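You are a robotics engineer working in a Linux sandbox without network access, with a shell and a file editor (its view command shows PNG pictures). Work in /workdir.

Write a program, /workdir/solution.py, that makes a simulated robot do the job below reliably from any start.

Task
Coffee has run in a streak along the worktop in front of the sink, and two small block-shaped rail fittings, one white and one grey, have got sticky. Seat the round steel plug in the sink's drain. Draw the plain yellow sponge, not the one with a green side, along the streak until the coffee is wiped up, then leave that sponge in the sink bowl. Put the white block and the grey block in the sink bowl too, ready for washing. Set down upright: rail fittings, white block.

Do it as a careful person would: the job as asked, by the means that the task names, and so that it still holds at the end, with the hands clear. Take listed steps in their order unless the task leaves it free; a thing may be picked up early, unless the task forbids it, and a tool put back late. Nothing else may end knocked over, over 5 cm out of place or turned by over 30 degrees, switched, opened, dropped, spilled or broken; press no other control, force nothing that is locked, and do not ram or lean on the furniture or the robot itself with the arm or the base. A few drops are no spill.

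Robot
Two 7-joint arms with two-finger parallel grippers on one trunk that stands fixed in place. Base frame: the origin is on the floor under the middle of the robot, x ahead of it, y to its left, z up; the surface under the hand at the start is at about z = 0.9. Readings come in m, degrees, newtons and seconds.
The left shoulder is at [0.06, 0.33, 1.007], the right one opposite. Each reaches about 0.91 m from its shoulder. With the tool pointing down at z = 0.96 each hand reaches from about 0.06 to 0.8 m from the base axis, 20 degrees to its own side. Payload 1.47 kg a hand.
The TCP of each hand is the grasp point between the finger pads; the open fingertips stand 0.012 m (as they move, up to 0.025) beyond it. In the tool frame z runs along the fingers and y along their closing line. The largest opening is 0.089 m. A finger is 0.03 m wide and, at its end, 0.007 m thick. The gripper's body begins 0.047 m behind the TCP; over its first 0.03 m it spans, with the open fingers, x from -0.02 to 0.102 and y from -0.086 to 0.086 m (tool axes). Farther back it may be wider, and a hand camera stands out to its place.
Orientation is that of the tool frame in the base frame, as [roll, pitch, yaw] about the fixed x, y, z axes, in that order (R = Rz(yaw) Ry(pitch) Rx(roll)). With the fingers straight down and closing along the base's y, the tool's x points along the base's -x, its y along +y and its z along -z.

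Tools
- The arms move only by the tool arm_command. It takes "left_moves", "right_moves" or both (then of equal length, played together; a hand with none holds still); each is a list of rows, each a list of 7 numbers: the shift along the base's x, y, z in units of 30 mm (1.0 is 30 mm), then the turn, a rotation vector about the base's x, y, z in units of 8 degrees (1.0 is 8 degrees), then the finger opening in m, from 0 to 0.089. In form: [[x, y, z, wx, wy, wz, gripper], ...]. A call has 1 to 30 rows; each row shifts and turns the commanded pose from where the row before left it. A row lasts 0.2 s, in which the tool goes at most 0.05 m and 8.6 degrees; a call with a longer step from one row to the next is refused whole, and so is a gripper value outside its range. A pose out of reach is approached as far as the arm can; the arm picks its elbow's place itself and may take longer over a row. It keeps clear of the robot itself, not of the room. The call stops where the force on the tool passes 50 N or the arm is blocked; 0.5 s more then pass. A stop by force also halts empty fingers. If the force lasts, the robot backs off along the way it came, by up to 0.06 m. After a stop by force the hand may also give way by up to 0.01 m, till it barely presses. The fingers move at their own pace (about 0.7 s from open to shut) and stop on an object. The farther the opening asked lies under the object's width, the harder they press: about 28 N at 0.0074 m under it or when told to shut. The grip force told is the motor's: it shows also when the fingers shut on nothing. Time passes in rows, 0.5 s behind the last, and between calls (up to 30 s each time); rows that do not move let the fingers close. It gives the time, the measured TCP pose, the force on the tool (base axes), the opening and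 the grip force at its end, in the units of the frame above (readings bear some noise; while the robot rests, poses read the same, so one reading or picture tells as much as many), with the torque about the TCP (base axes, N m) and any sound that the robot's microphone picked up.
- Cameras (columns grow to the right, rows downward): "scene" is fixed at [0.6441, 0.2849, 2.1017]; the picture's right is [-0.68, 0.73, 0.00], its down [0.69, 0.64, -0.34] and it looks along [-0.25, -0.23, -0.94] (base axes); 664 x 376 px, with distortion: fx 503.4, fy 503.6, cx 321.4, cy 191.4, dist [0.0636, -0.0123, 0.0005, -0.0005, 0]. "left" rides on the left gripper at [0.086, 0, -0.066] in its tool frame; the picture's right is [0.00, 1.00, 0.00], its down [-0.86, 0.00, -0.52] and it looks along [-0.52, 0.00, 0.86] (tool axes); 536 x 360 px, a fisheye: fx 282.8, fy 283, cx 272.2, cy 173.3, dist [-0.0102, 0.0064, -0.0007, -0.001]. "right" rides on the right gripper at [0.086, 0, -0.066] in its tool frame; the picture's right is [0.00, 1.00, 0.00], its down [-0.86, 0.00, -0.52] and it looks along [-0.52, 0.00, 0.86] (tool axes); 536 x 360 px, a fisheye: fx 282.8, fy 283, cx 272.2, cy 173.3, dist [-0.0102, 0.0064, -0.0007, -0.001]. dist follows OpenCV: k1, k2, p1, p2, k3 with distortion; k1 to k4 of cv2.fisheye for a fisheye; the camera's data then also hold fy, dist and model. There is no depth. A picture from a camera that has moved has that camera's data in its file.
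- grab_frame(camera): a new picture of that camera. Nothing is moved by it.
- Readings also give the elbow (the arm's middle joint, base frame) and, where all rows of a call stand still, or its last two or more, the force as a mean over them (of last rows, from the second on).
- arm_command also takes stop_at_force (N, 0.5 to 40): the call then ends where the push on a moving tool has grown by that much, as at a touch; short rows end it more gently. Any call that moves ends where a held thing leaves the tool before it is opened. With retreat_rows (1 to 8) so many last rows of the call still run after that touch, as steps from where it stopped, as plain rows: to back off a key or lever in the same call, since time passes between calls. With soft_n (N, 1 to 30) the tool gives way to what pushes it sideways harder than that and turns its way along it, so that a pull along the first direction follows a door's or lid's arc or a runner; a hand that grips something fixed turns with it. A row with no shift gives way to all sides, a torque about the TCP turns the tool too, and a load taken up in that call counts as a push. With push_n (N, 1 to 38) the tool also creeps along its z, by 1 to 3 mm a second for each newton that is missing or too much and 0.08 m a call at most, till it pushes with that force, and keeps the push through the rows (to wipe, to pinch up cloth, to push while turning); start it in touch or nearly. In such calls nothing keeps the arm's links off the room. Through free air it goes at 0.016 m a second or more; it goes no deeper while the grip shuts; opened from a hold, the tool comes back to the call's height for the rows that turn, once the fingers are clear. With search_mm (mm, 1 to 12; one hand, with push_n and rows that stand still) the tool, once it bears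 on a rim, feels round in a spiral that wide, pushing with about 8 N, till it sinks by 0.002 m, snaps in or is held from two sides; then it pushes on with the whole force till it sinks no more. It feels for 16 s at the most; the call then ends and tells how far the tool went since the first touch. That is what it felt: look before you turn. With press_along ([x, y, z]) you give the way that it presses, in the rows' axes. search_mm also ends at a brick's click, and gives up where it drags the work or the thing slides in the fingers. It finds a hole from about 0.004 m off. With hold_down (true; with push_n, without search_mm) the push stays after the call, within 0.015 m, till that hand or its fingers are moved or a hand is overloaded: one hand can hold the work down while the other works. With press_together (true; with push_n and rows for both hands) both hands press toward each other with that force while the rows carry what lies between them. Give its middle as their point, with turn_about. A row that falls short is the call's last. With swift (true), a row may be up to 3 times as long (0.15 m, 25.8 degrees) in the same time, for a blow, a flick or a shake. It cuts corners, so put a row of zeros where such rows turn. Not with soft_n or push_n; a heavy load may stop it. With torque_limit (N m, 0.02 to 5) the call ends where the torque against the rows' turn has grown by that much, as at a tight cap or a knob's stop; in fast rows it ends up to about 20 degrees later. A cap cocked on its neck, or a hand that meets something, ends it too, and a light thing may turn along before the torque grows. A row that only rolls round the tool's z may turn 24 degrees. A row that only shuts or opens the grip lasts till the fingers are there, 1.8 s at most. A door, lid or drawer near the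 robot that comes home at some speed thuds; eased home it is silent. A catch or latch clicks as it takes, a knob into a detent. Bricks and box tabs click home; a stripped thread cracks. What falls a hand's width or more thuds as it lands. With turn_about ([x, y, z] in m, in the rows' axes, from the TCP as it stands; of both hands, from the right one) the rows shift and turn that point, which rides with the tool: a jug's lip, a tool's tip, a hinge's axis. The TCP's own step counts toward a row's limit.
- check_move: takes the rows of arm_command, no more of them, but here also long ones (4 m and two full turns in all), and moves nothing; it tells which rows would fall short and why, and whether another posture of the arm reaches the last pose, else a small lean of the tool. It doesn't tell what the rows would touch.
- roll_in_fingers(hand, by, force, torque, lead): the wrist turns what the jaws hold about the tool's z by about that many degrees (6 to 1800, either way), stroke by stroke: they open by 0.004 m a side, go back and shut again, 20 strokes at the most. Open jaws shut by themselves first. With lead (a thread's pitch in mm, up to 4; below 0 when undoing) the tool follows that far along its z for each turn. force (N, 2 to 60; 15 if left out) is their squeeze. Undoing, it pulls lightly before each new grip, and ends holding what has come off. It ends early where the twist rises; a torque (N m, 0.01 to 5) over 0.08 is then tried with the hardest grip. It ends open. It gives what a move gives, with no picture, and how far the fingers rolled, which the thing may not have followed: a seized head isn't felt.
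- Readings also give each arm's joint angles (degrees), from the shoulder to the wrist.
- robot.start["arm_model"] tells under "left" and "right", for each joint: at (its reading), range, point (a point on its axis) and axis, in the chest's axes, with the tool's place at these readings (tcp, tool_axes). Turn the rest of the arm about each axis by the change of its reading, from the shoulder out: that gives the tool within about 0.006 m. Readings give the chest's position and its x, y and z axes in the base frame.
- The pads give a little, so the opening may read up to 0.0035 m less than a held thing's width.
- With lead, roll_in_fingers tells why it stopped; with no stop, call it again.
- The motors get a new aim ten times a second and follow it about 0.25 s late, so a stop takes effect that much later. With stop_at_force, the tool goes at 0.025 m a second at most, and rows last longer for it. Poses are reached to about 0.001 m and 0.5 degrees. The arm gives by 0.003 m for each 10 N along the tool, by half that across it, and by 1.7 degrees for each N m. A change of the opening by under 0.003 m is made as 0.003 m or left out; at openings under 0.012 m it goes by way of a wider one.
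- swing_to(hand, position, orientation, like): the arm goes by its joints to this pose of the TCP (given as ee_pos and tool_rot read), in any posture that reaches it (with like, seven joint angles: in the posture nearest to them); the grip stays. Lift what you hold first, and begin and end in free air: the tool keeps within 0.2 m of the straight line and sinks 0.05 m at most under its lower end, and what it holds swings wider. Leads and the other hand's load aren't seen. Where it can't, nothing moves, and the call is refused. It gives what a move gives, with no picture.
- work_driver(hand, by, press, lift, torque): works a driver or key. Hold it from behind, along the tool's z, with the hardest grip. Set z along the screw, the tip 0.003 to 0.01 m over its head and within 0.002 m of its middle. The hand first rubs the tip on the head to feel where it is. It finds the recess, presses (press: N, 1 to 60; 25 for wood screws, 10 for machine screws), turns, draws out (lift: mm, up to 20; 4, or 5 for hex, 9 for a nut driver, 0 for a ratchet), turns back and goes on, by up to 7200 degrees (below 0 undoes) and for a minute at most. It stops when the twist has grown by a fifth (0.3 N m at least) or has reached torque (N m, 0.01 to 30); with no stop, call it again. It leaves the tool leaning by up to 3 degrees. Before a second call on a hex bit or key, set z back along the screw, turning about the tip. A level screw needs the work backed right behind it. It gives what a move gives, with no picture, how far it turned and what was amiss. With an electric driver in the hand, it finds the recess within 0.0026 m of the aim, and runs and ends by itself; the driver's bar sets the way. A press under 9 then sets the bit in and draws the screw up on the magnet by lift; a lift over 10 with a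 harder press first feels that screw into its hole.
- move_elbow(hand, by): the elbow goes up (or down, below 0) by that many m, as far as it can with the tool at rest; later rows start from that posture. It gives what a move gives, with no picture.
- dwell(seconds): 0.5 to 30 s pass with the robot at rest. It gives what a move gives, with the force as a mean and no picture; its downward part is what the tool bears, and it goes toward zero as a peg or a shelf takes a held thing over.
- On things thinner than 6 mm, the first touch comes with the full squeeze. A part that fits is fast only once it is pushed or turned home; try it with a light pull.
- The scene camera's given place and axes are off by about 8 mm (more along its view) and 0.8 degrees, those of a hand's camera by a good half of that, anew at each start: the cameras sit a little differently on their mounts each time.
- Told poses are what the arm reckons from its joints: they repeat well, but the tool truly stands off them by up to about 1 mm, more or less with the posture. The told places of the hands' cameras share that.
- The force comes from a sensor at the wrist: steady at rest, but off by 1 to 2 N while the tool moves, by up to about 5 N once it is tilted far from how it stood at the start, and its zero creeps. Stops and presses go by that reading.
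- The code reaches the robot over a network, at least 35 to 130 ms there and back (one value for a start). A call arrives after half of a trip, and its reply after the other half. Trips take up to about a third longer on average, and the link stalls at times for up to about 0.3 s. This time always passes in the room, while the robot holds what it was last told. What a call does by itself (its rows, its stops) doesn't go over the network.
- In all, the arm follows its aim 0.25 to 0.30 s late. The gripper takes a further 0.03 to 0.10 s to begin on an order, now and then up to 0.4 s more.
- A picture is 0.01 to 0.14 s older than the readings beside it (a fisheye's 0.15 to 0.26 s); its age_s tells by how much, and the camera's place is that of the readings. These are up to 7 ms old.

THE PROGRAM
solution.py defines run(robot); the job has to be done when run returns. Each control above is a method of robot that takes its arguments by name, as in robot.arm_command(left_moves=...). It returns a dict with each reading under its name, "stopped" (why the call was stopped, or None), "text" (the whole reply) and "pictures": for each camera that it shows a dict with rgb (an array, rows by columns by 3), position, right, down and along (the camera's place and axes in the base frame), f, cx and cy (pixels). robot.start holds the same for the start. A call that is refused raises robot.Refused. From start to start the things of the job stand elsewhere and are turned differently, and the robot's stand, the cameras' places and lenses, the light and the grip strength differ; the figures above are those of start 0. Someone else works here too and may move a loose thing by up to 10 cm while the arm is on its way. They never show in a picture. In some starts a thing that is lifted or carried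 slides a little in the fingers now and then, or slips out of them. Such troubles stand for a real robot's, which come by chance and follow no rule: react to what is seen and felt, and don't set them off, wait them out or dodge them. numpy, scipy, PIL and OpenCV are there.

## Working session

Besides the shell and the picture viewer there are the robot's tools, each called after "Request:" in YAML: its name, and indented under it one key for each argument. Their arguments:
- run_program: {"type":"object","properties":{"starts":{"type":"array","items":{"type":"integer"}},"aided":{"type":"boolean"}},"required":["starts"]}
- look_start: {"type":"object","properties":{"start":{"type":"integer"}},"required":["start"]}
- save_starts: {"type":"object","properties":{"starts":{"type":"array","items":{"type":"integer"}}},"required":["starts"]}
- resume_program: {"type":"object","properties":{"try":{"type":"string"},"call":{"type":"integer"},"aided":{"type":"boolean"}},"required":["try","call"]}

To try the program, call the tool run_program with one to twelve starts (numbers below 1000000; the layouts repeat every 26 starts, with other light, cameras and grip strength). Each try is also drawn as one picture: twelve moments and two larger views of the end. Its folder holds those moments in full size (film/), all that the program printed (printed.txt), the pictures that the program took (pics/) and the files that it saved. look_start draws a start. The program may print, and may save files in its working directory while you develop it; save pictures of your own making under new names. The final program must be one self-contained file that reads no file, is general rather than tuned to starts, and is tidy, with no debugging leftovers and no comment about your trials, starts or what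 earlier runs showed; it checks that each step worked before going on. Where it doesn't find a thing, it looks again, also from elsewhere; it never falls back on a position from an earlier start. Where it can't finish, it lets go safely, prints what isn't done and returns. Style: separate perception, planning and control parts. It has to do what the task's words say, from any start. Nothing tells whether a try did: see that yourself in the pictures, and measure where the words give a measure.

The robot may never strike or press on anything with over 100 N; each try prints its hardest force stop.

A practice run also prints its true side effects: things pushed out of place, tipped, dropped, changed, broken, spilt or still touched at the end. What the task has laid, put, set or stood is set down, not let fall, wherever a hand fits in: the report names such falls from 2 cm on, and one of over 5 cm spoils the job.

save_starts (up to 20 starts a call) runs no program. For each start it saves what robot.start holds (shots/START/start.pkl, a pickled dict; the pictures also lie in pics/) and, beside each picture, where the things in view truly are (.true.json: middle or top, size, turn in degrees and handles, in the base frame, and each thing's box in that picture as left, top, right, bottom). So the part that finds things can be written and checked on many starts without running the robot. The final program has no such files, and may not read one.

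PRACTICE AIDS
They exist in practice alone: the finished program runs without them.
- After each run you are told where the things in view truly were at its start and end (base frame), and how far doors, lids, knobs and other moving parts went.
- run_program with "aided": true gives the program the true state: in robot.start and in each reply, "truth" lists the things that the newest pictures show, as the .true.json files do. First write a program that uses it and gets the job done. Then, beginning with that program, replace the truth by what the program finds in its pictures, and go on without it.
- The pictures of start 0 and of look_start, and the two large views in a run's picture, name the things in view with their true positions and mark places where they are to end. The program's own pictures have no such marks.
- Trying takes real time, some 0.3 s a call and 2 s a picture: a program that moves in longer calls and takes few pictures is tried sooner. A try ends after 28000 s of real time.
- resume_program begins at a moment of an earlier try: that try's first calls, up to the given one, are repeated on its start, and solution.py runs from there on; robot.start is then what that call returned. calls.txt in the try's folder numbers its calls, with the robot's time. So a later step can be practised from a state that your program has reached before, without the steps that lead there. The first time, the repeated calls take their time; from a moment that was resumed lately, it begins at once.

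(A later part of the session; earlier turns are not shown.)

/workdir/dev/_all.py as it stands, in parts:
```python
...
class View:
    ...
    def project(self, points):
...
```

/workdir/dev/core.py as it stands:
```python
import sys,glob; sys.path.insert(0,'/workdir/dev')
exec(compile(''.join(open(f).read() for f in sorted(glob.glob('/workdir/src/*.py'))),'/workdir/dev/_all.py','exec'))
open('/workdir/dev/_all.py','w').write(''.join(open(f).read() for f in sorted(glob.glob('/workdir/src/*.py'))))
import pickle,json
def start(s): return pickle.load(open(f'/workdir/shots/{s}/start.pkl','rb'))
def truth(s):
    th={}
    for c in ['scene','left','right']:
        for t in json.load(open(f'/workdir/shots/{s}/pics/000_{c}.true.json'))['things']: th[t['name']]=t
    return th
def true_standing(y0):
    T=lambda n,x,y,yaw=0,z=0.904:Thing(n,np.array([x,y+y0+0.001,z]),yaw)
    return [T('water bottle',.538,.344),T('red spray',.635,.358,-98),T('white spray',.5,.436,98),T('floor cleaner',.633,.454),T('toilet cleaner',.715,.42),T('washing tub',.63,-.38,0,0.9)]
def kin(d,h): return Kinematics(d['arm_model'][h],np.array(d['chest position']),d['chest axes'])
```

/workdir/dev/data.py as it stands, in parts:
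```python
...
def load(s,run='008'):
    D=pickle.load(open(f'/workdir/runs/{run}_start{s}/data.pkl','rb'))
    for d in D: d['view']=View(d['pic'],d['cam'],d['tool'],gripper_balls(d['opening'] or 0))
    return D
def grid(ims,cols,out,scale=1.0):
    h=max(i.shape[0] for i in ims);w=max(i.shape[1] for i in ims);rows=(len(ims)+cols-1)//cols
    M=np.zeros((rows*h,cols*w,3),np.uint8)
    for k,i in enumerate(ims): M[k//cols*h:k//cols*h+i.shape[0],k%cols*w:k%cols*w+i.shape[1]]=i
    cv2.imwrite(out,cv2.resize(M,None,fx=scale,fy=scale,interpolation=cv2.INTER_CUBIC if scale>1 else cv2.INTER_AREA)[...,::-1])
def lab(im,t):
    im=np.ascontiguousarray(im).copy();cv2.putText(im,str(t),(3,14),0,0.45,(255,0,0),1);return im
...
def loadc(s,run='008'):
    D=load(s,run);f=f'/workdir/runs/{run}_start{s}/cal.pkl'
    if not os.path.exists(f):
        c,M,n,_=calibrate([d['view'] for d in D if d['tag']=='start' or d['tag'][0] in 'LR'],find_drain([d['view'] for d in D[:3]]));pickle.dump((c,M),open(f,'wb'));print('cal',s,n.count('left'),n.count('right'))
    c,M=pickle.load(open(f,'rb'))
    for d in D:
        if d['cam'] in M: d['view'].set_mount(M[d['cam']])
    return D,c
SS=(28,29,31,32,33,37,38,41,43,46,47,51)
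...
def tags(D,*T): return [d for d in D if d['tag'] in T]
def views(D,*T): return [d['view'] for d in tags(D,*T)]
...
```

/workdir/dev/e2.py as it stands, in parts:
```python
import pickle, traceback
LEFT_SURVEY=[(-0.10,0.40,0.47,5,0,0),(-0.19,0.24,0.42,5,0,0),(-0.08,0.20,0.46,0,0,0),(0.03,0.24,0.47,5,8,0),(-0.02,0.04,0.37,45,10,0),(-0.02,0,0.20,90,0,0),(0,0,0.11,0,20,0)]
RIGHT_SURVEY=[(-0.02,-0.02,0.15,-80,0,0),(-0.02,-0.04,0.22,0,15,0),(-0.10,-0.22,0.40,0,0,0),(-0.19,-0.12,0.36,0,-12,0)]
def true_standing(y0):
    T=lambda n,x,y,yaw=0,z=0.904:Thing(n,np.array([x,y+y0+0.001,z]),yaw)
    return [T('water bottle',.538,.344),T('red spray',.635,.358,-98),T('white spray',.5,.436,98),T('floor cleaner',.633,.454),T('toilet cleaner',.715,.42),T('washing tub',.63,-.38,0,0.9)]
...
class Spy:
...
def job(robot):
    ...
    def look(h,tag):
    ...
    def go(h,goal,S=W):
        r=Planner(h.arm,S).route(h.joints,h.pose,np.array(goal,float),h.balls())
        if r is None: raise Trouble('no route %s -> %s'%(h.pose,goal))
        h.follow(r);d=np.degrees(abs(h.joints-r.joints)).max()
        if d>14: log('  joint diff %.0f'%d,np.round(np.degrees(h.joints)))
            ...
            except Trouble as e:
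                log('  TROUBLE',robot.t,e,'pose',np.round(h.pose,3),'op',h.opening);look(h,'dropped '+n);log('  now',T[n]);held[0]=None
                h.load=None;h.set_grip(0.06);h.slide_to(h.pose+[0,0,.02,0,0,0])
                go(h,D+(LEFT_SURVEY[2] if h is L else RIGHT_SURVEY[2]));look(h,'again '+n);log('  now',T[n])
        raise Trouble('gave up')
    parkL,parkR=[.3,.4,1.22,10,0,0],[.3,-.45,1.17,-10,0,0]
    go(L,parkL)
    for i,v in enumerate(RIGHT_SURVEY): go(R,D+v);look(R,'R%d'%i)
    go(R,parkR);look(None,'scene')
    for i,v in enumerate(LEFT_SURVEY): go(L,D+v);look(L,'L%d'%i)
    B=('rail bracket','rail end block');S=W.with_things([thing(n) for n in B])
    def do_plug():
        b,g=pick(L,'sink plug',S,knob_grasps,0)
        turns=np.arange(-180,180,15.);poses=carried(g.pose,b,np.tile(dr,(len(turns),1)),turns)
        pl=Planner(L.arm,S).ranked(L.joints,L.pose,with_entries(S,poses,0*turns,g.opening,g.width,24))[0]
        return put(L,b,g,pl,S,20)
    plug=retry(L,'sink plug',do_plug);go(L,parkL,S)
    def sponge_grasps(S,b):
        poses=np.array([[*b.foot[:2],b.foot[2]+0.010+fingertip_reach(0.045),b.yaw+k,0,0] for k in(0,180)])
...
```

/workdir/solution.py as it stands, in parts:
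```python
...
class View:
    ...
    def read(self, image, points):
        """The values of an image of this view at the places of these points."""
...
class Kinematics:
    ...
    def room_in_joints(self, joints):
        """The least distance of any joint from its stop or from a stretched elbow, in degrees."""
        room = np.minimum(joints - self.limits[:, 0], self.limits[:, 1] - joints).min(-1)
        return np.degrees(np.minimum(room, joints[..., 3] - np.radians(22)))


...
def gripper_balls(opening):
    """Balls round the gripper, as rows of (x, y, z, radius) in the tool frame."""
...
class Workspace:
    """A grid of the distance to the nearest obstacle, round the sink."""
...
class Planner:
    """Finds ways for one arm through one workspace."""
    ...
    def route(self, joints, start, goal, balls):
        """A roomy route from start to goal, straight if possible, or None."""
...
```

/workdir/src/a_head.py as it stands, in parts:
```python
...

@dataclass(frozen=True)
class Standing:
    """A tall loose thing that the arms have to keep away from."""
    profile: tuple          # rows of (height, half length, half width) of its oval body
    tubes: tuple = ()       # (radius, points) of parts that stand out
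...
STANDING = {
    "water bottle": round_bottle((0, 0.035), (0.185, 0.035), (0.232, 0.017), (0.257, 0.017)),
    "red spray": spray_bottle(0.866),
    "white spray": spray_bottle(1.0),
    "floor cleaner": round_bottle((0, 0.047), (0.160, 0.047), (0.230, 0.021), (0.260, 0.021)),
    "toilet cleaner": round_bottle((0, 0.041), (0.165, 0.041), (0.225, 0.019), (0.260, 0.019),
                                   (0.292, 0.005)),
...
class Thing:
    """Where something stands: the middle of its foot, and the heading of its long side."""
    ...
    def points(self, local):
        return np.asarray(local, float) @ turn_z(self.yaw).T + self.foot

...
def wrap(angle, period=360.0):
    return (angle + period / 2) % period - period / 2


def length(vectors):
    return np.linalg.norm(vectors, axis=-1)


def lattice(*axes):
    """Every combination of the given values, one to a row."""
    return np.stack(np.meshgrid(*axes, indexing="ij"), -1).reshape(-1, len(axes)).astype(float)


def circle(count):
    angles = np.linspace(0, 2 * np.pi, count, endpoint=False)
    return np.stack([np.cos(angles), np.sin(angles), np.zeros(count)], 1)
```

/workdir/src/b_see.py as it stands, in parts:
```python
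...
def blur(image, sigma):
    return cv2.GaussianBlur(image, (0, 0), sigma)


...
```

View /workdir/dev/m1.png

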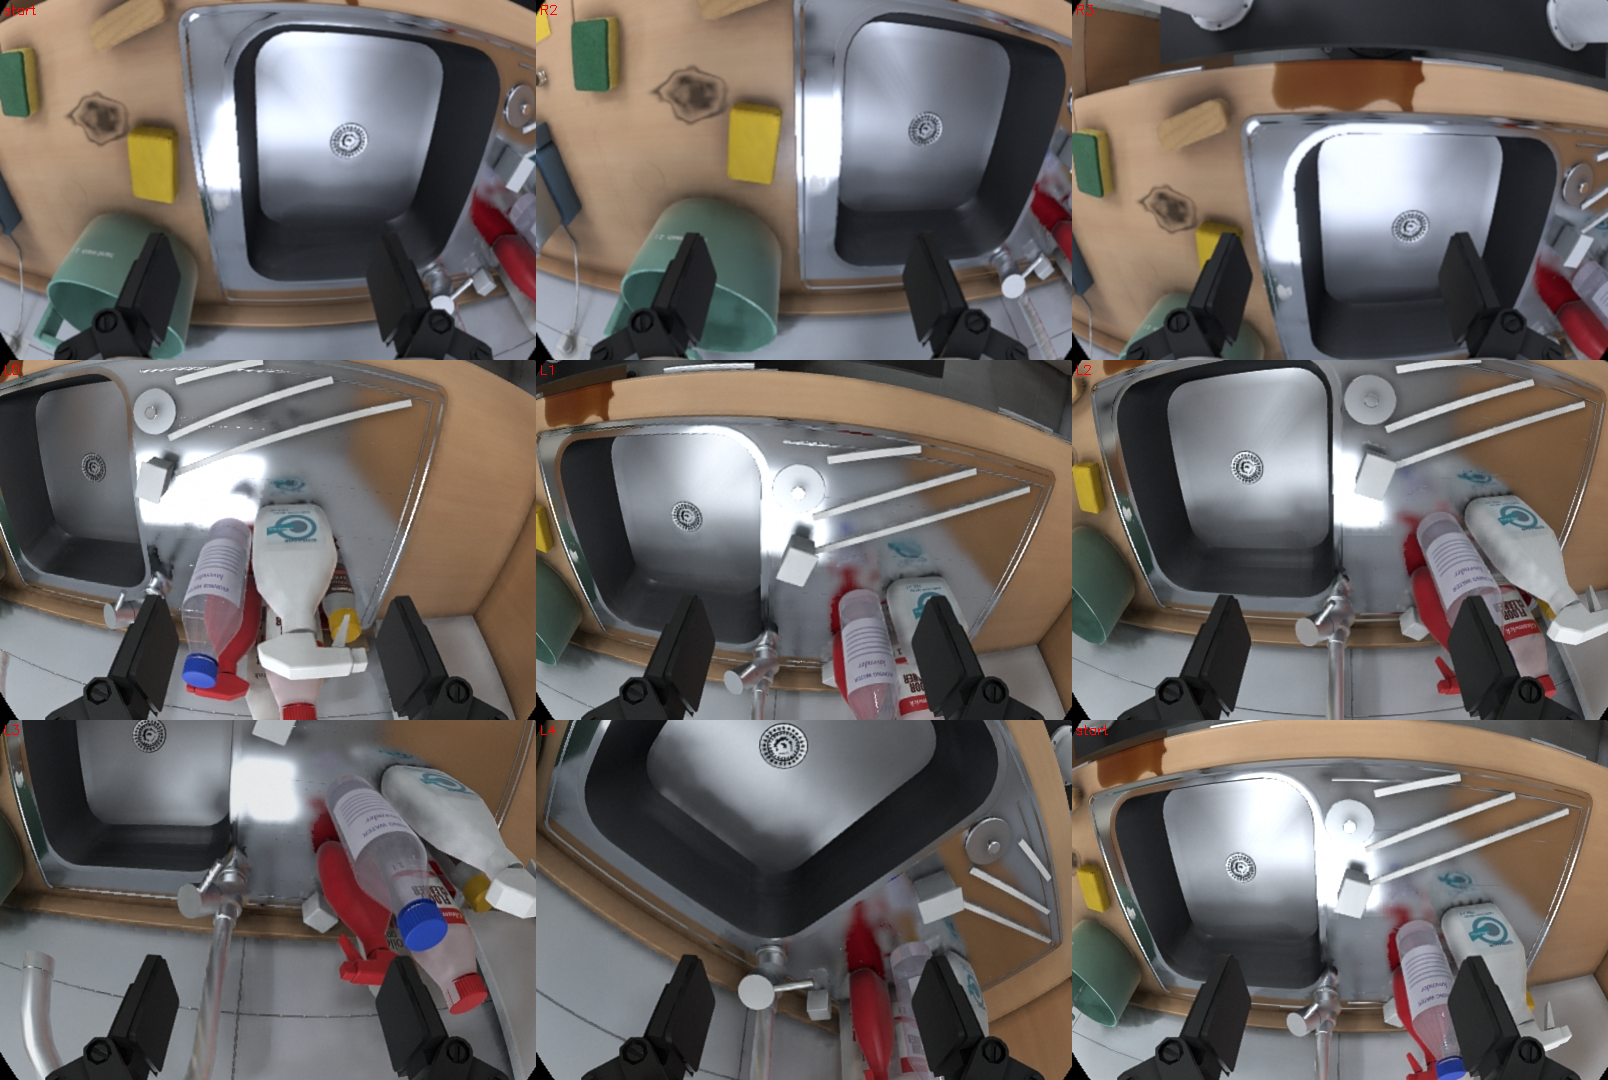

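```bash
cd /workdir; python3 - <<'E'
s=open('dev/e2.py').read()
i=s.index("    B=('rail bracket'")
s=s[:i]
s=s.replace("LEFT_SURVEY=[(-0.10,0.40,0.47,5,0,0),(-0.19,0.24,0.42,5,0,0),(-0.08,0.20,0.46,0,0,0),(0.03,0.24,0.47,5,8,0),(-0.02,0.04,0.37,45,10,0),(-0.02,0,0.20,90,0,0),(0,0,0.11,0,20,0)]",
"LEFT_SURVEY=[(-0.12,0.42,0.47,5,0,0),(-0.02,0.40,0.51,5,25,0),(-0.19,0.24,0.42,5,0,0),(-0.06,0.22,0.47,20,25,0),(0.04,0.24,0.48,10,12,0),(0.07,0.25,0.51,35,25,0),(-0.03,0.04,0.39,50,22,0),(-0.02,0,0.20,90,0,0),(0,0,0.11,0,20,0)]")
s=s.replace("(-0.10,-0.22,0.40,0,0,0),(-0.19,-0.12,0.36,0,-12,0)]","(-0.04,-0.20,0.40,-25,10,0),(-0.08,-0.38,0.42,-5,10,0),(-0.19,-0.14,0.36,-5,-8,0)]")
s=s.replace("go(R,parkR);look(None,'scene')","go(R,parkR)")
open('dev/e3.py','w').write(s)
E
cat src/*.py dev/e3.py > solution.py; cd dev; cat > t2.py <<'E'
from core import *
exec(open('e3.py').read().split('def true_standing')[0])
for s in (0,2,21):
  d=start(s);dr=np.array(truth(s)['sink drain']['top']);W=Workspace(dr,true_standing(dr[1]));D=np.r_[dr,0,0,0];B=gripper_balls(.089)
  for h,S,park in(('left',LEFT_SURVEY,[.3,.4,1.22,10,0,0]),('right',RIGHT_SURVEY,[.3,-.45,1.17,-10,0,0])):
    K=kin(d,h);P=Planner(K,W);q=K.rest;p=np.r_[K.tcp,0,0,0];o=[]
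    for g in [np.array(park)]+[D+v for v in S]:
        r=P.route(q,p,g,B)
        if r is None: o.append('none');continue
        q,p=r.joints,g;o.append('%d/%d'%(r.clearance.min()*1000,K.room_in_joints(q)))
    print(s,h,*o)
E
OMP_NUM_THREADS=1 python3 t2.py
```

```text
0 left 29/23 29/18 29/20 29/44 29/55 29/23 29/47 25/51 29/75 29/55
0 right 29/19 29/60 29/38 29/44 29/9 29/37
2 left 29/24 29/13 29/16 29/40 29/51 29/19 29/46 25/62 29/75 29/51
2 right 29/7 29/67 29/40 29/43 29/4 29/33
21 left 29/21 29/21 29/23 29/46 29/58 29/28 29/39 25/36 29/64 29/58
21 right 29/22 29/55 29/36 29/41 29/5 29/34
```

```bash
cd /workdir; sed -i 's/(-0.08,-0.38,0.42,-5,10,0)/(-0.09,-0.36,0.42,-22,10,0)/; s/\[.3,-.45,1.17,-10,0,0\]/[.3,-.45,1.17,-25,0,0]/' dev/e3.py; cat src/*.py dev/e3.py > solution.py
```

```text
(no output)
```

Request:
run_program:
  starts: [77,73,69]
  aided: true

```text
start 77: the program ran to its end; ended at 52 s after 44 calls; force stops 0; side effects: none; picture: runs/009_start77/film.png
truly, at the start (base frame, m): sink plug middle [0.345, 0.228, 0.912], turned -90.0 degrees; sink drain top [0.485, -0.001, 0.754], turned -90.0 degrees; yellow sponge middle [0.44, -0.29, 0.916]; sink bowl top [0.485, -0.001, 0.754], turned -90.0 degrees; rail bracket middle [0.439, 0.234, 0.926], turned 163.0 degrees; rail end block middle [0.737, 0.336, 0.927], turned 57.0 degrees; lid middle [0.538, 0.344, 1.153], turned -76.0 degrees; ironing water bottle middle [0.538, 0.344, 1.031], turned -76.0 degrees; nail brush middle [0.26, -0.29, 0.917], turned -75.0 degrees; degreaser spray trigger middle [0.631, 0.327, 1.099], turned to -0.0 degrees (shut 0.0, open 24.0); white edging strip middle [0.288, 0.317, 0.906], turned -75.0 degrees; limescale spray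 trigger middle [0.495, 0.472, 1.129], turned to -0.0 degrees (shut 0.0, open 24.0); white edging strip middle [0.335, 0.358, 0.906], turned -66.0 degrees; limescale spray middle [0.5, 0.436, 1.036], turned -82.0 degrees; sink tap lever middle [0.668, 0.151, 0.992], turned to -0.0 degrees (shut 0.0, open 60.0); white edging strip middle [0.366, 0.421, 0.906], turned -66.0 degrees
truly, at the end (base frame, m): sink plug middle [0.345, 0.228, 0.912], turned -90.0 degrees; sink drain top [0.485, -0.001, 0.754], turned -90.0 degrees; yellow sponge middle [0.44, -0.29, 0.916]; sink bowl top [0.485, -0.001, 0.754], turned -90.0 degrees; rail bracket middle [0.439, 0.234, 0.926], turned 163.0 degrees; rail end block middle [0.737, 0.336, 0.927], turned 57.0 degrees; sponge middle [0.3, -0.5, 0.916]; sink tap lever middle [0.668, 0.151, 0.992], turned to -0.0 degrees (shut 0.0, open 60.0); white sink drawer middle [0.348, 0.058, 0.614], slid to 0.0 (shut 0.0, open 0.33); nail brush middle [0.26, -0.29, 0.917], turned -75.0 degrees; tap aerator middle [0.31, -0.65, 0.908], turned -90.0 degrees; ultrasonic bath time button middle [0.402, -0.7, 0.946], slid to -0.0 (shut 0.0, open 0.003); crank washer crank middle [0.64, -0.401, 1.057], turned to 0.0 degrees (shut 0.0, open 360.0); white edging strip middle [0.288, 0.317, 0.906], turned -75.0 degrees; ironing water bottle middle [0.538, 0.344, 1.031], turned -76.0 degrees; white edging strip middle [0.335, 0.358, 0.906], turned -66.0 degrees
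truly, parts that move: degreaser spray trigger turns from 0 (shut) to 24 (open) degrees: -0 at the start, -0 to -0 on the way, -0 at the end; limescale spray trigger turns from 0 (shut) to 24 (open) degrees: -0 at the start, -0 to -0 on the way, -0 at the end; sink tap lever turns from 0 (shut) to 60 (open) degrees: -0 at the start, -0 to -0 on the way, -0 at the end; crank washer crank turns from 0 (shut) to 360 (open) degrees: 0 at the start, 0 to 0 on the way, 0 at the end; ultrasonic bath time button slides from 0 (shut) to 3 (open) mm: -0 at the start, -0 to -0 on the way, -0 at the end; ultrasonic bath lid turns from 0 (shut) to 105 (open) degrees: -0 at the start, -0 to -0 on the way, -0 at the end; white sink drawer slides from 0 (shut) to 330 (open) mm: 0 at the start, 0 to 0 on the way, 0 at the end

start 73: the program ran to its end; ended at 53 s after 44 calls; force stops 0; side effects: none; picture: runs/009_start73/film.png
truly, at the start (base frame, m): sink plug middle [0.56, 0.13, 0.912], turned 152.0 degrees; sink drain top [0.485, -0.101, 0.754], turned -90.0 degrees; yellow sponge middle [0.44, -0.39, 0.916]; sink bowl top [0.485, -0.101, 0.754], turned -90.0 degrees; rail bracket middle [0.445, 0.225, 0.926], turned -116.0 degrees; rail end block middle [0.66, 0.165, 0.927], turned 113.0 degrees; lid middle [0.538, 0.244, 1.153], turned -76.0 degrees; ironing water bottle middle [0.538, 0.244, 1.031], turned -76.0 degrees; limescale spray trigger middle [0.495, 0.372, 1.129], turned to -0.0 degrees (shut 0.0, open 24.0); white edging strip middle [0.288, 0.217, 0.906], turned -75.0 degrees; limescale spray middle [0.5, 0.336, 1.036], turned -82.0 degrees; degreaser spray trigger middle [0.631, 0.227, 1.099], turned to -0.0 degrees (shut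 0.0, open 24.0); white edging strip middle [0.335, 0.258, 0.906], turned -66.0 degrees; white edging strip middle [0.365, 0.321, 0.906], turned -67.0 degrees; nail brush middle [0.26, -0.39, 0.917], turned -75.0 degrees; degreaser spray middle [0.635, 0.258, 1.018], turned 82.0 degrees
truly, at the end (base frame, m): sink plug middle [0.56, 0.13, 0.912], turned 152.0 degrees; sink drain top [0.485, -0.101, 0.754], turned -90.0 degrees; yellow sponge middle [0.44, -0.39, 0.916]; sink bowl top [0.485, -0.101, 0.754], turned -90.0 degrees; rail bracket middle [0.445, 0.225, 0.926], turned -116.0 degrees; rail end block middle [0.66, 0.165, 0.927], turned 113.0 degrees; nail brush middle [0.26, -0.39, 0.917], turned -75.0 degrees; sink tap lever middle [0.668, 0.051, 0.992], turned to -0.0 degrees (shut 0.0, open 60.0); white sink drawer middle [0.348, -0.042, 0.614], slid to 0.0 (shut 0.0, open 0.33); sponge middle [0.3, -0.6, 0.916]; crank washer crank middle [0.64, -0.501, 1.057], turned to 0.0 degrees (shut 0.0, open 360.0); white edging strip middle [0.288, 0.217, 0.906], turned -75.0 degrees; ironing water bottle middle [0.538, 0.244, 1.031], turned -76.0 degrees; white edging strip middle [0.335, 0.258, 0.906], turned -66.0 degrees; crank washer middle [0.64, -0.487, 1.007], turned -90.0 degrees; tap aerator middle [0.31, -0.75, 0.908], turned -90.0 degrees
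truly, parts that move: limescale spray trigger turns from 0 (shut) to 24 (open) degrees: -0 at the start, -0 to -0 on the way, -0 at the end; degreaser spray trigger turns from 0 (shut) to 24 (open) degrees: -0 at the start, -0 to -0 on the way, -0 at the end; sink tap lever turns from 0 (shut) to 60 (open) degrees: -0 at the start, -0 to -0 on the way, -0 at the end; crank washer crank turns from 0 (shut) to 360 (open) degrees: 0 at the start, 0 to 0 on the way, 0 at the end; white sink drawer slides from 0 (shut) to 330 (open) mm: 0 at the start, 0 to 0 on the way, 0 at the end

start 69: the program ran to its end; ended at 55 s after 44 calls; force stops 0; side effects: none; picture: runs/009_start69/film.png
truly, at the start (base frame, m): sink plug middle [0.315, 0.158, 0.912], turned 13.0 degrees; sink drain top [0.485, -0.051, 0.754], turned -90.0 degrees; yellow sponge middle [0.44, -0.34, 0.916]; sink bowl top [0.485, -0.051, 0.754], turned -90.0 degrees; rail bracket middle [0.468, 0.186, 0.926], turned -58.0 degrees; rail end block middle [0.589, 0.212, 0.927], turned 13.0 degrees; lid middle [0.538, 0.294, 1.153], turned -76.0 degrees; ironing water bottle middle [0.538, 0.294, 1.031], turned -76.0 degrees; degreaser spray trigger middle [0.631, 0.277, 1.099], turned to -0.0 degrees (shut 0.0, open 24.0); white edging strip middle [0.288, 0.267, 0.906], turned -75.0 degrees; limescale spray trigger middle [0.495, 0.422, 1.129], turned to -0.0 degrees (shut 0.0, open 24.0); nail brush middle [0.26, -0.34, 0.917], turned -75.0 degrees; white edging strip middle [0.335, 0.308, 0.906], turned -66.0 degrees; limescale spray middle [0.5, 0.386, 1.036], turned -82.0 degrees; sink tap lever middle [0.668, 0.101, 0.992], turned to -0.0 degrees (shut 0.0, open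 60.0); white edging strip middle [0.366, 0.371, 0.906], turned -66.0 degrees
truly, at the end (base frame, m): sink plug middle [0.315, 0.158, 0.912], turned 13.0 degrees; sink drain top [0.485, -0.051, 0.754], turned -90.0 degrees; yellow sponge middle [0.44, -0.34, 0.916]; sink bowl top [0.485, -0.051, 0.754], turned -90.0 degrees; rail bracket middle [0.468, 0.186, 0.926], turned -58.0 degrees; rail end block middle [0.589, 0.212, 0.927], turned 13.0 degrees; sink tap lever middle [0.668, 0.101, 0.992], turned to -0.0 degrees (shut 0.0, open 60.0); sponge middle [0.3, -0.55, 0.916]; nail brush middle [0.26, -0.34, 0.917], turned -75.0 degrees; white sink drawer middle [0.348, 0.008, 0.614], slid to 0.0 (shut 0.0, open 0.33); crank washer crank middle [0.64, -0.451, 1.057], turned to 0.0 degrees (shut 0.0, open 360.0); tap aerator middle [0.31, -0.7, 0.908], turned -90.0 degrees; white edging strip middle [0.288, 0.267, 0.906], turned -75.0 degrees; ironing water bottle middle [0.538, 0.294, 1.031], turned -76.0 degrees; white edging strip middle [0.335, 0.308, 0.906], turned -66.0 degrees; crank washer middle [0.64, -0.437, 1.007], turned -90.0 degrees
truly, parts that move: degreaser spray trigger turns from 0 (shut) to 24 (open) degrees: -0 at the start, -0 to -0 on the way, -0 at the end; limescale spray trigger turns from 0 (shut) to 24 (open) degrees: -0 at the start, -0 to -0 on the way, -0 at the end; sink tap lever turns from 0 (shut) to 60 (open) degrees: -0 at the start, -0 to -0 on the way, -0 at the end; crank washer crank turns from 0 (shut) to 360 (open) degrees: 0 at the start, 0 to 0 on the way, 0 at the end; ultrasonic bath time button slides from 0 (shut) to 3 (open) mm: -0 at the start, -0 to -0 on the way, -0 at the end; white sink drawer slides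 from 0 (shut) to 330 (open) mm: 0 at the start, 0 to 0 on the way, 0 at the end
```

```bash
cd /workdir/dev; cat ../runs/009*/log.txt; cat > t3.py <<'E'
from data import *
D,dr=loadc(77,'009')
ims=[lab(d['view'].rgb,d['tag']) for d in tags(D,'L1','L3','L4','L5','L6','L0','R2','R3','R4')]
grid(ims,3,'/workdir/dev/m1.png',1.0)
E
OMP_NUM_THREADS=1 python3 t3.py
```

```text
cal 77 5 6
```

View /workdir/dev/m1.png

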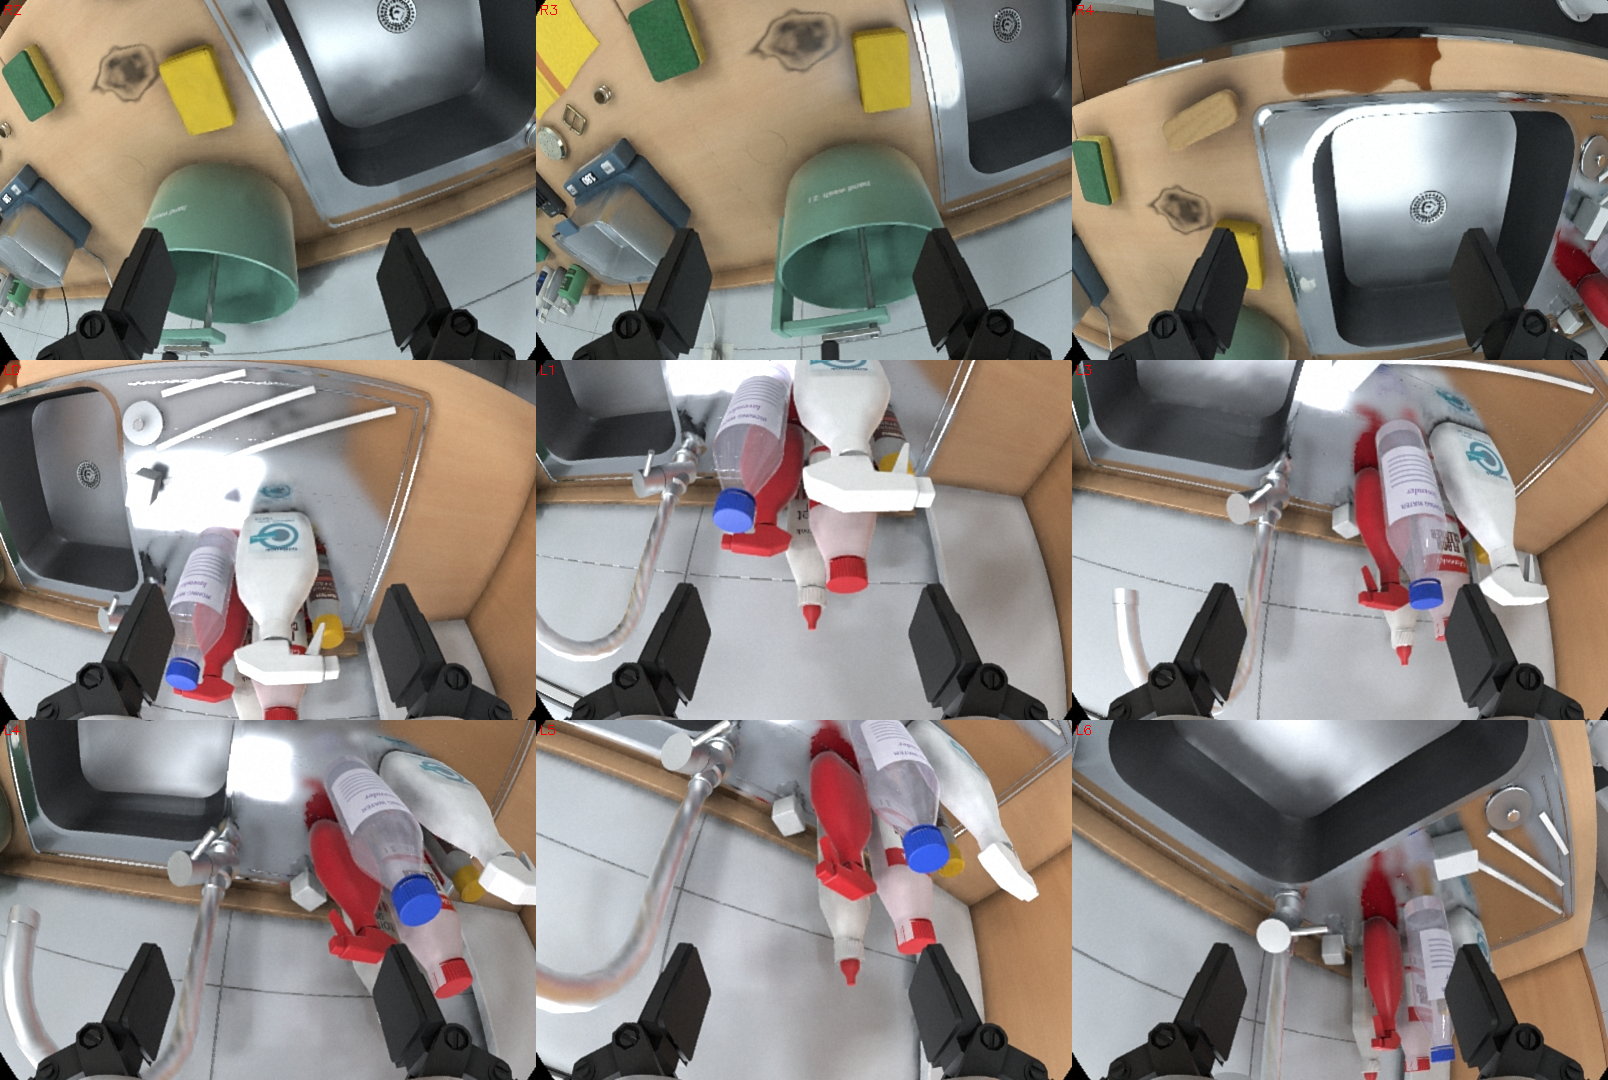

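```bash
cd /workdir; cat >> src/b_see.py <<'E'


def coloured(rgb, colour):
    """Which of these pixels have one of the named colours."""
    hue, spread_of_hue, least_saturation = COLOURS[colour]
    hsv = cv2.cvtColor(rgb.reshape(-1, 1, 3), cv2.COLOR_RGB2HSV).reshape(rgb.shape) * [2.0, 1 / 255, 1]
    return ((np.abs(wrap(hsv[..., 0] - hue)) < spread_of_hue) & (hsv[..., 1] > least_saturation)
            & (hsv[..., 2] > 35))


def depth_in_colour(view, colour):
    """How many pixels deep each pixel lies in a patch of this colour; negative outside."""
    mask = coloured(cv2.blur(view.rgb, (3, 3)), colour).astype(np.uint8)
    inside, outside = (cv2.distanceTransform(m, cv2.DIST_L2, 5) for m in (mask, 1 - mask))
    return np.minimum(inside, 200) - np.minimum(outside, 200)


def find_standing(views, name, low, high, z):
    """Find a tall thing by its coloured marks: balls that just fill patches of its colour."""
    shape = STANDING[name]
    marks = np.array(shape.marks)
    depths = [depth_in_colour(view, shape.colour) for view in views]

    def scores(places):
        turns = Rotation.from_euler("z", places[:, 2], degrees=True).as_matrix()
        centres = marks[:, :3] @ np.swapaxes(turns, 1, 2) + (places * [1, 1, 0] + [0, 0, z])[:, None]
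        total, weight = 0, 1.0
        for view, depth in zip(views, depths):
            spare = (view.read(depth, centres) * length(centres - view.position) / view.focal[0]
                     - marks[:, 3])
            seen = view.read(view.clear, centres)
            total = total + seen * np.exp(-(np.where(spare > 0, 0.4, 1) * spare / 0.007) ** 2 / 2)
            weight = weight + seen
        return (total / weight).mean(-1)

    yaws = np.arange(0, 360, 20) if marks[:, :2].any() else [0]
    places = lattice(np.arange(low[0], high[0], 0.008), np.arange(low[1], high[1], 0.008), yaws)
    for step in (0.004, 0.002, 0.001, 0.0005):
        around = lattice([-step, 0, step], [-step, 0, step], np.unique(np.sign([-max(yaws), 0, max(yaws)])) * step * 2000)
        places = (places[np.argsort(-scores(places))[:12], None] + around).reshape(-1, 3)
    found = scores(places)
    x, y, yaw = places[found.argmax()]
    return Thing(name, np.array([x, y, z]), yaw, score=found.max())
E
python3 - <<'E'
s=open('/workdir/src/a_head.py').read()
s=s.replace('''

@dataclass(frozen=True)
class Standing''','''
COLOURS = {                             # hue, how far it may be off, least saturation
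    "red": (355, 18, 0.50), "blue": (230, 20, 0.50), "teal": (186, 16, 0.28),
    "green": (145, 32, 0.15), "yellow": (49, 11, 0.60),
}


@dataclass(frozen=True)
class Standing''')
open('/workdir/src/a_head.py','w').write(s)
E
cd dev; cat > t3.py <<'E'
from data import *
ims=[]
def show(v):
    im=(v.rgb*0.45).astype(np.uint8)
    for c,k in dict(red=(255,0,0),blue=(0,0,255),teal=(0,255,255),green=(0,255,0),yellow=(255,255,0)).items(): im[coloured(cv2.blur(v.rgb,(3,3)),c)]=k
    return im
for s in SS:
    D=load(s);ims+=[lab(show(v),s) for v in views(D,'R2','L0')]
grid(ims,6,'/workdir/dev/m1.png',0.55)
E
OMP_NUM_THREADS=1 python3 t3.py
```

```text
(no output)
```

View /workdir/dev/m1.png

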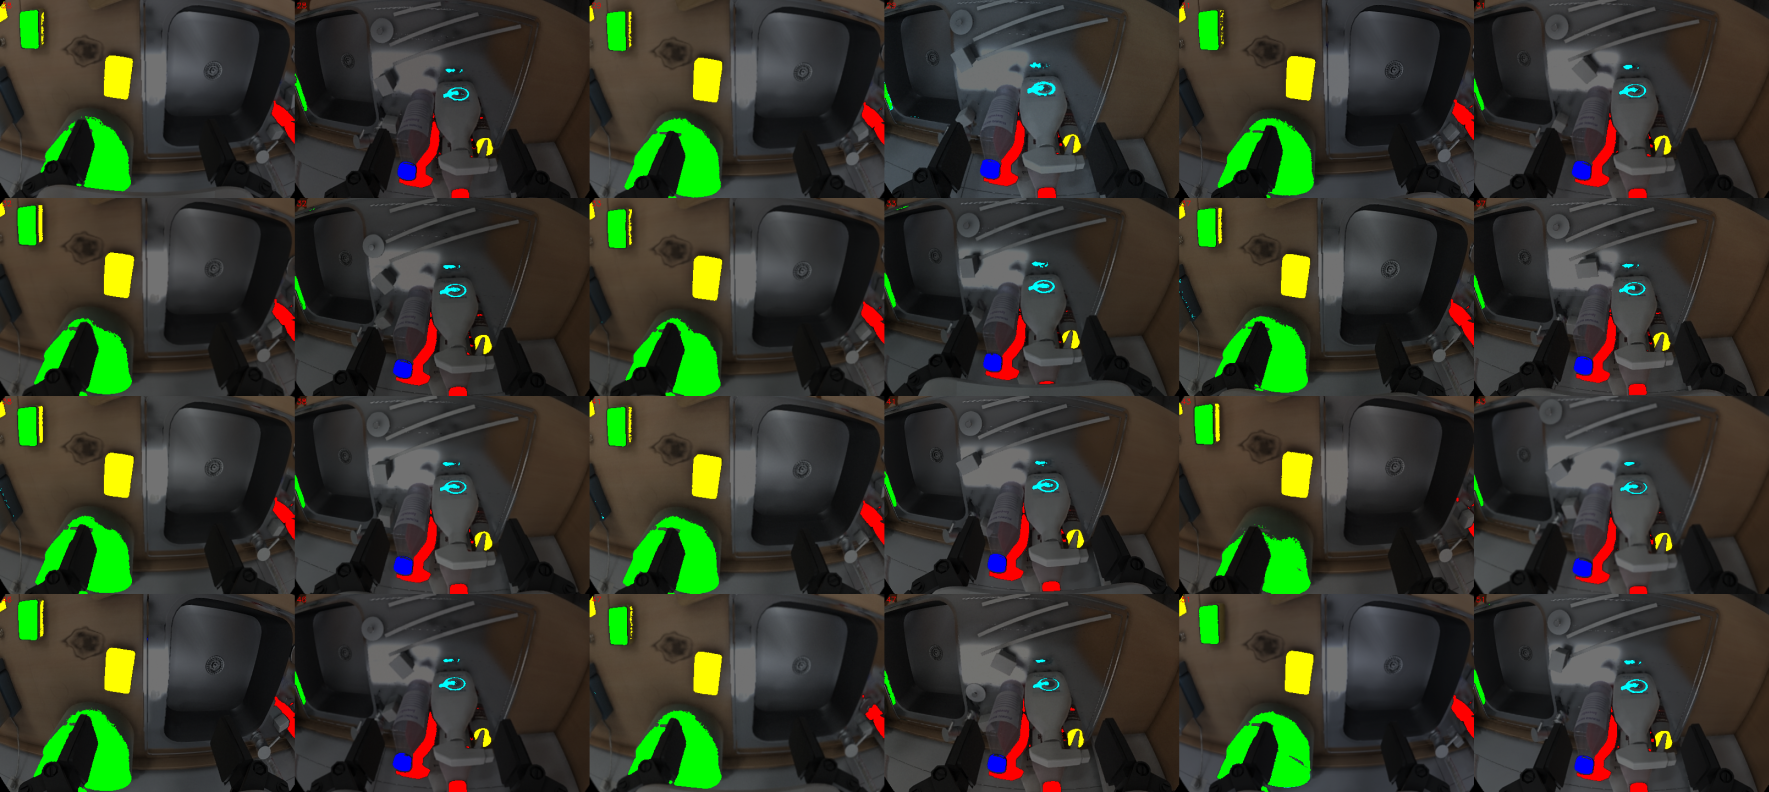

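```bash
cd /workdir/dev; sed -i 's/"green": (145, 32, 0.15)/"green": (135, 42, 0.13)/' ../src/a_head.py; cat > t3.py <<'E'
from data import *
D,dr=loadc(77,'009');ST={t.name:t for t in true_standing(-0.001)}
def side(v,t,off,ur,zr,res=.0005):
    g=lattice(np.arange(zr[1],zr[0],-res),np.arange(*ur,res));n=len(np.arange(*ur,res));P=t.points(np.c_[g[:,1],0*g[:,0]+off,g[:,0]]).reshape(-1,n,3)
    im=np.ascontiguousarray(v.read(v.rgb,P));ov=im.copy()
    for z in np.arange(0,.31,.02): cv2.line(ov,(0,int((zr[1]-z)/res)),(n,int((zr[1]-z)/res)),(0,0,0),1);cv2.putText(im,'%d'%(z*1000+.5),(0,int((zr[1]-z)/res)),0,.35,(0,200,0),1)
    for u in np.arange(-.06,.061,.02): cv2.line(ov,(int((u-ur[0])/res),0),(int((u-ur[0])/res),999),(0,0,0),1)
    return cv2.addWeighted(im,.75,ov,.25,0)
V={d['tag']:d['view'] for d in D}
ST['toilet cleaner'].foot[:2]=.715,.423;ST['toilet cleaner'].yaw=90;ST['floor cleaner'].yaw=90;ST['water bottle'].yaw=90
ims=[side(V['L0'],ST['white spray'],.026,(-.07,.07),(0,.3)),side(V['L3'],ST['white spray'],.026,(-.07,.07),(0,.3)),side(V['L4'],ST['red spray'],0,(-.07,.07),(0,.3)),side(V['L3'],ST['red spray'],0,(-.07,.07),(0,.3)),side(V['L1'],ST['toilet cleaner'],0,(-.05,.05),(0,.3)),side(V['L1'],ST['floor cleaner'],0,(-.05,.05),(0,.3))]
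top=np.hstack(ims)
ims=[]
for t in('R2','R3'):
    im=V[t].rgb.copy()
    for r,z in((.1,0),(.1095,.135),(.1095,.215)):
        for q in V[t].project(circle(80)*r+[.64,-.375,.9+z]): cv2.circle(im,tuple(int(x) for x in q),1,(255,0,0),-1)
    ims.append(im)
grid([top,np.hstack(ims)],1,'/workdir/dev/m1.png')
E
OMP_NUM_THREADS=1 python3 t3.py
```

```text
(no output)
```

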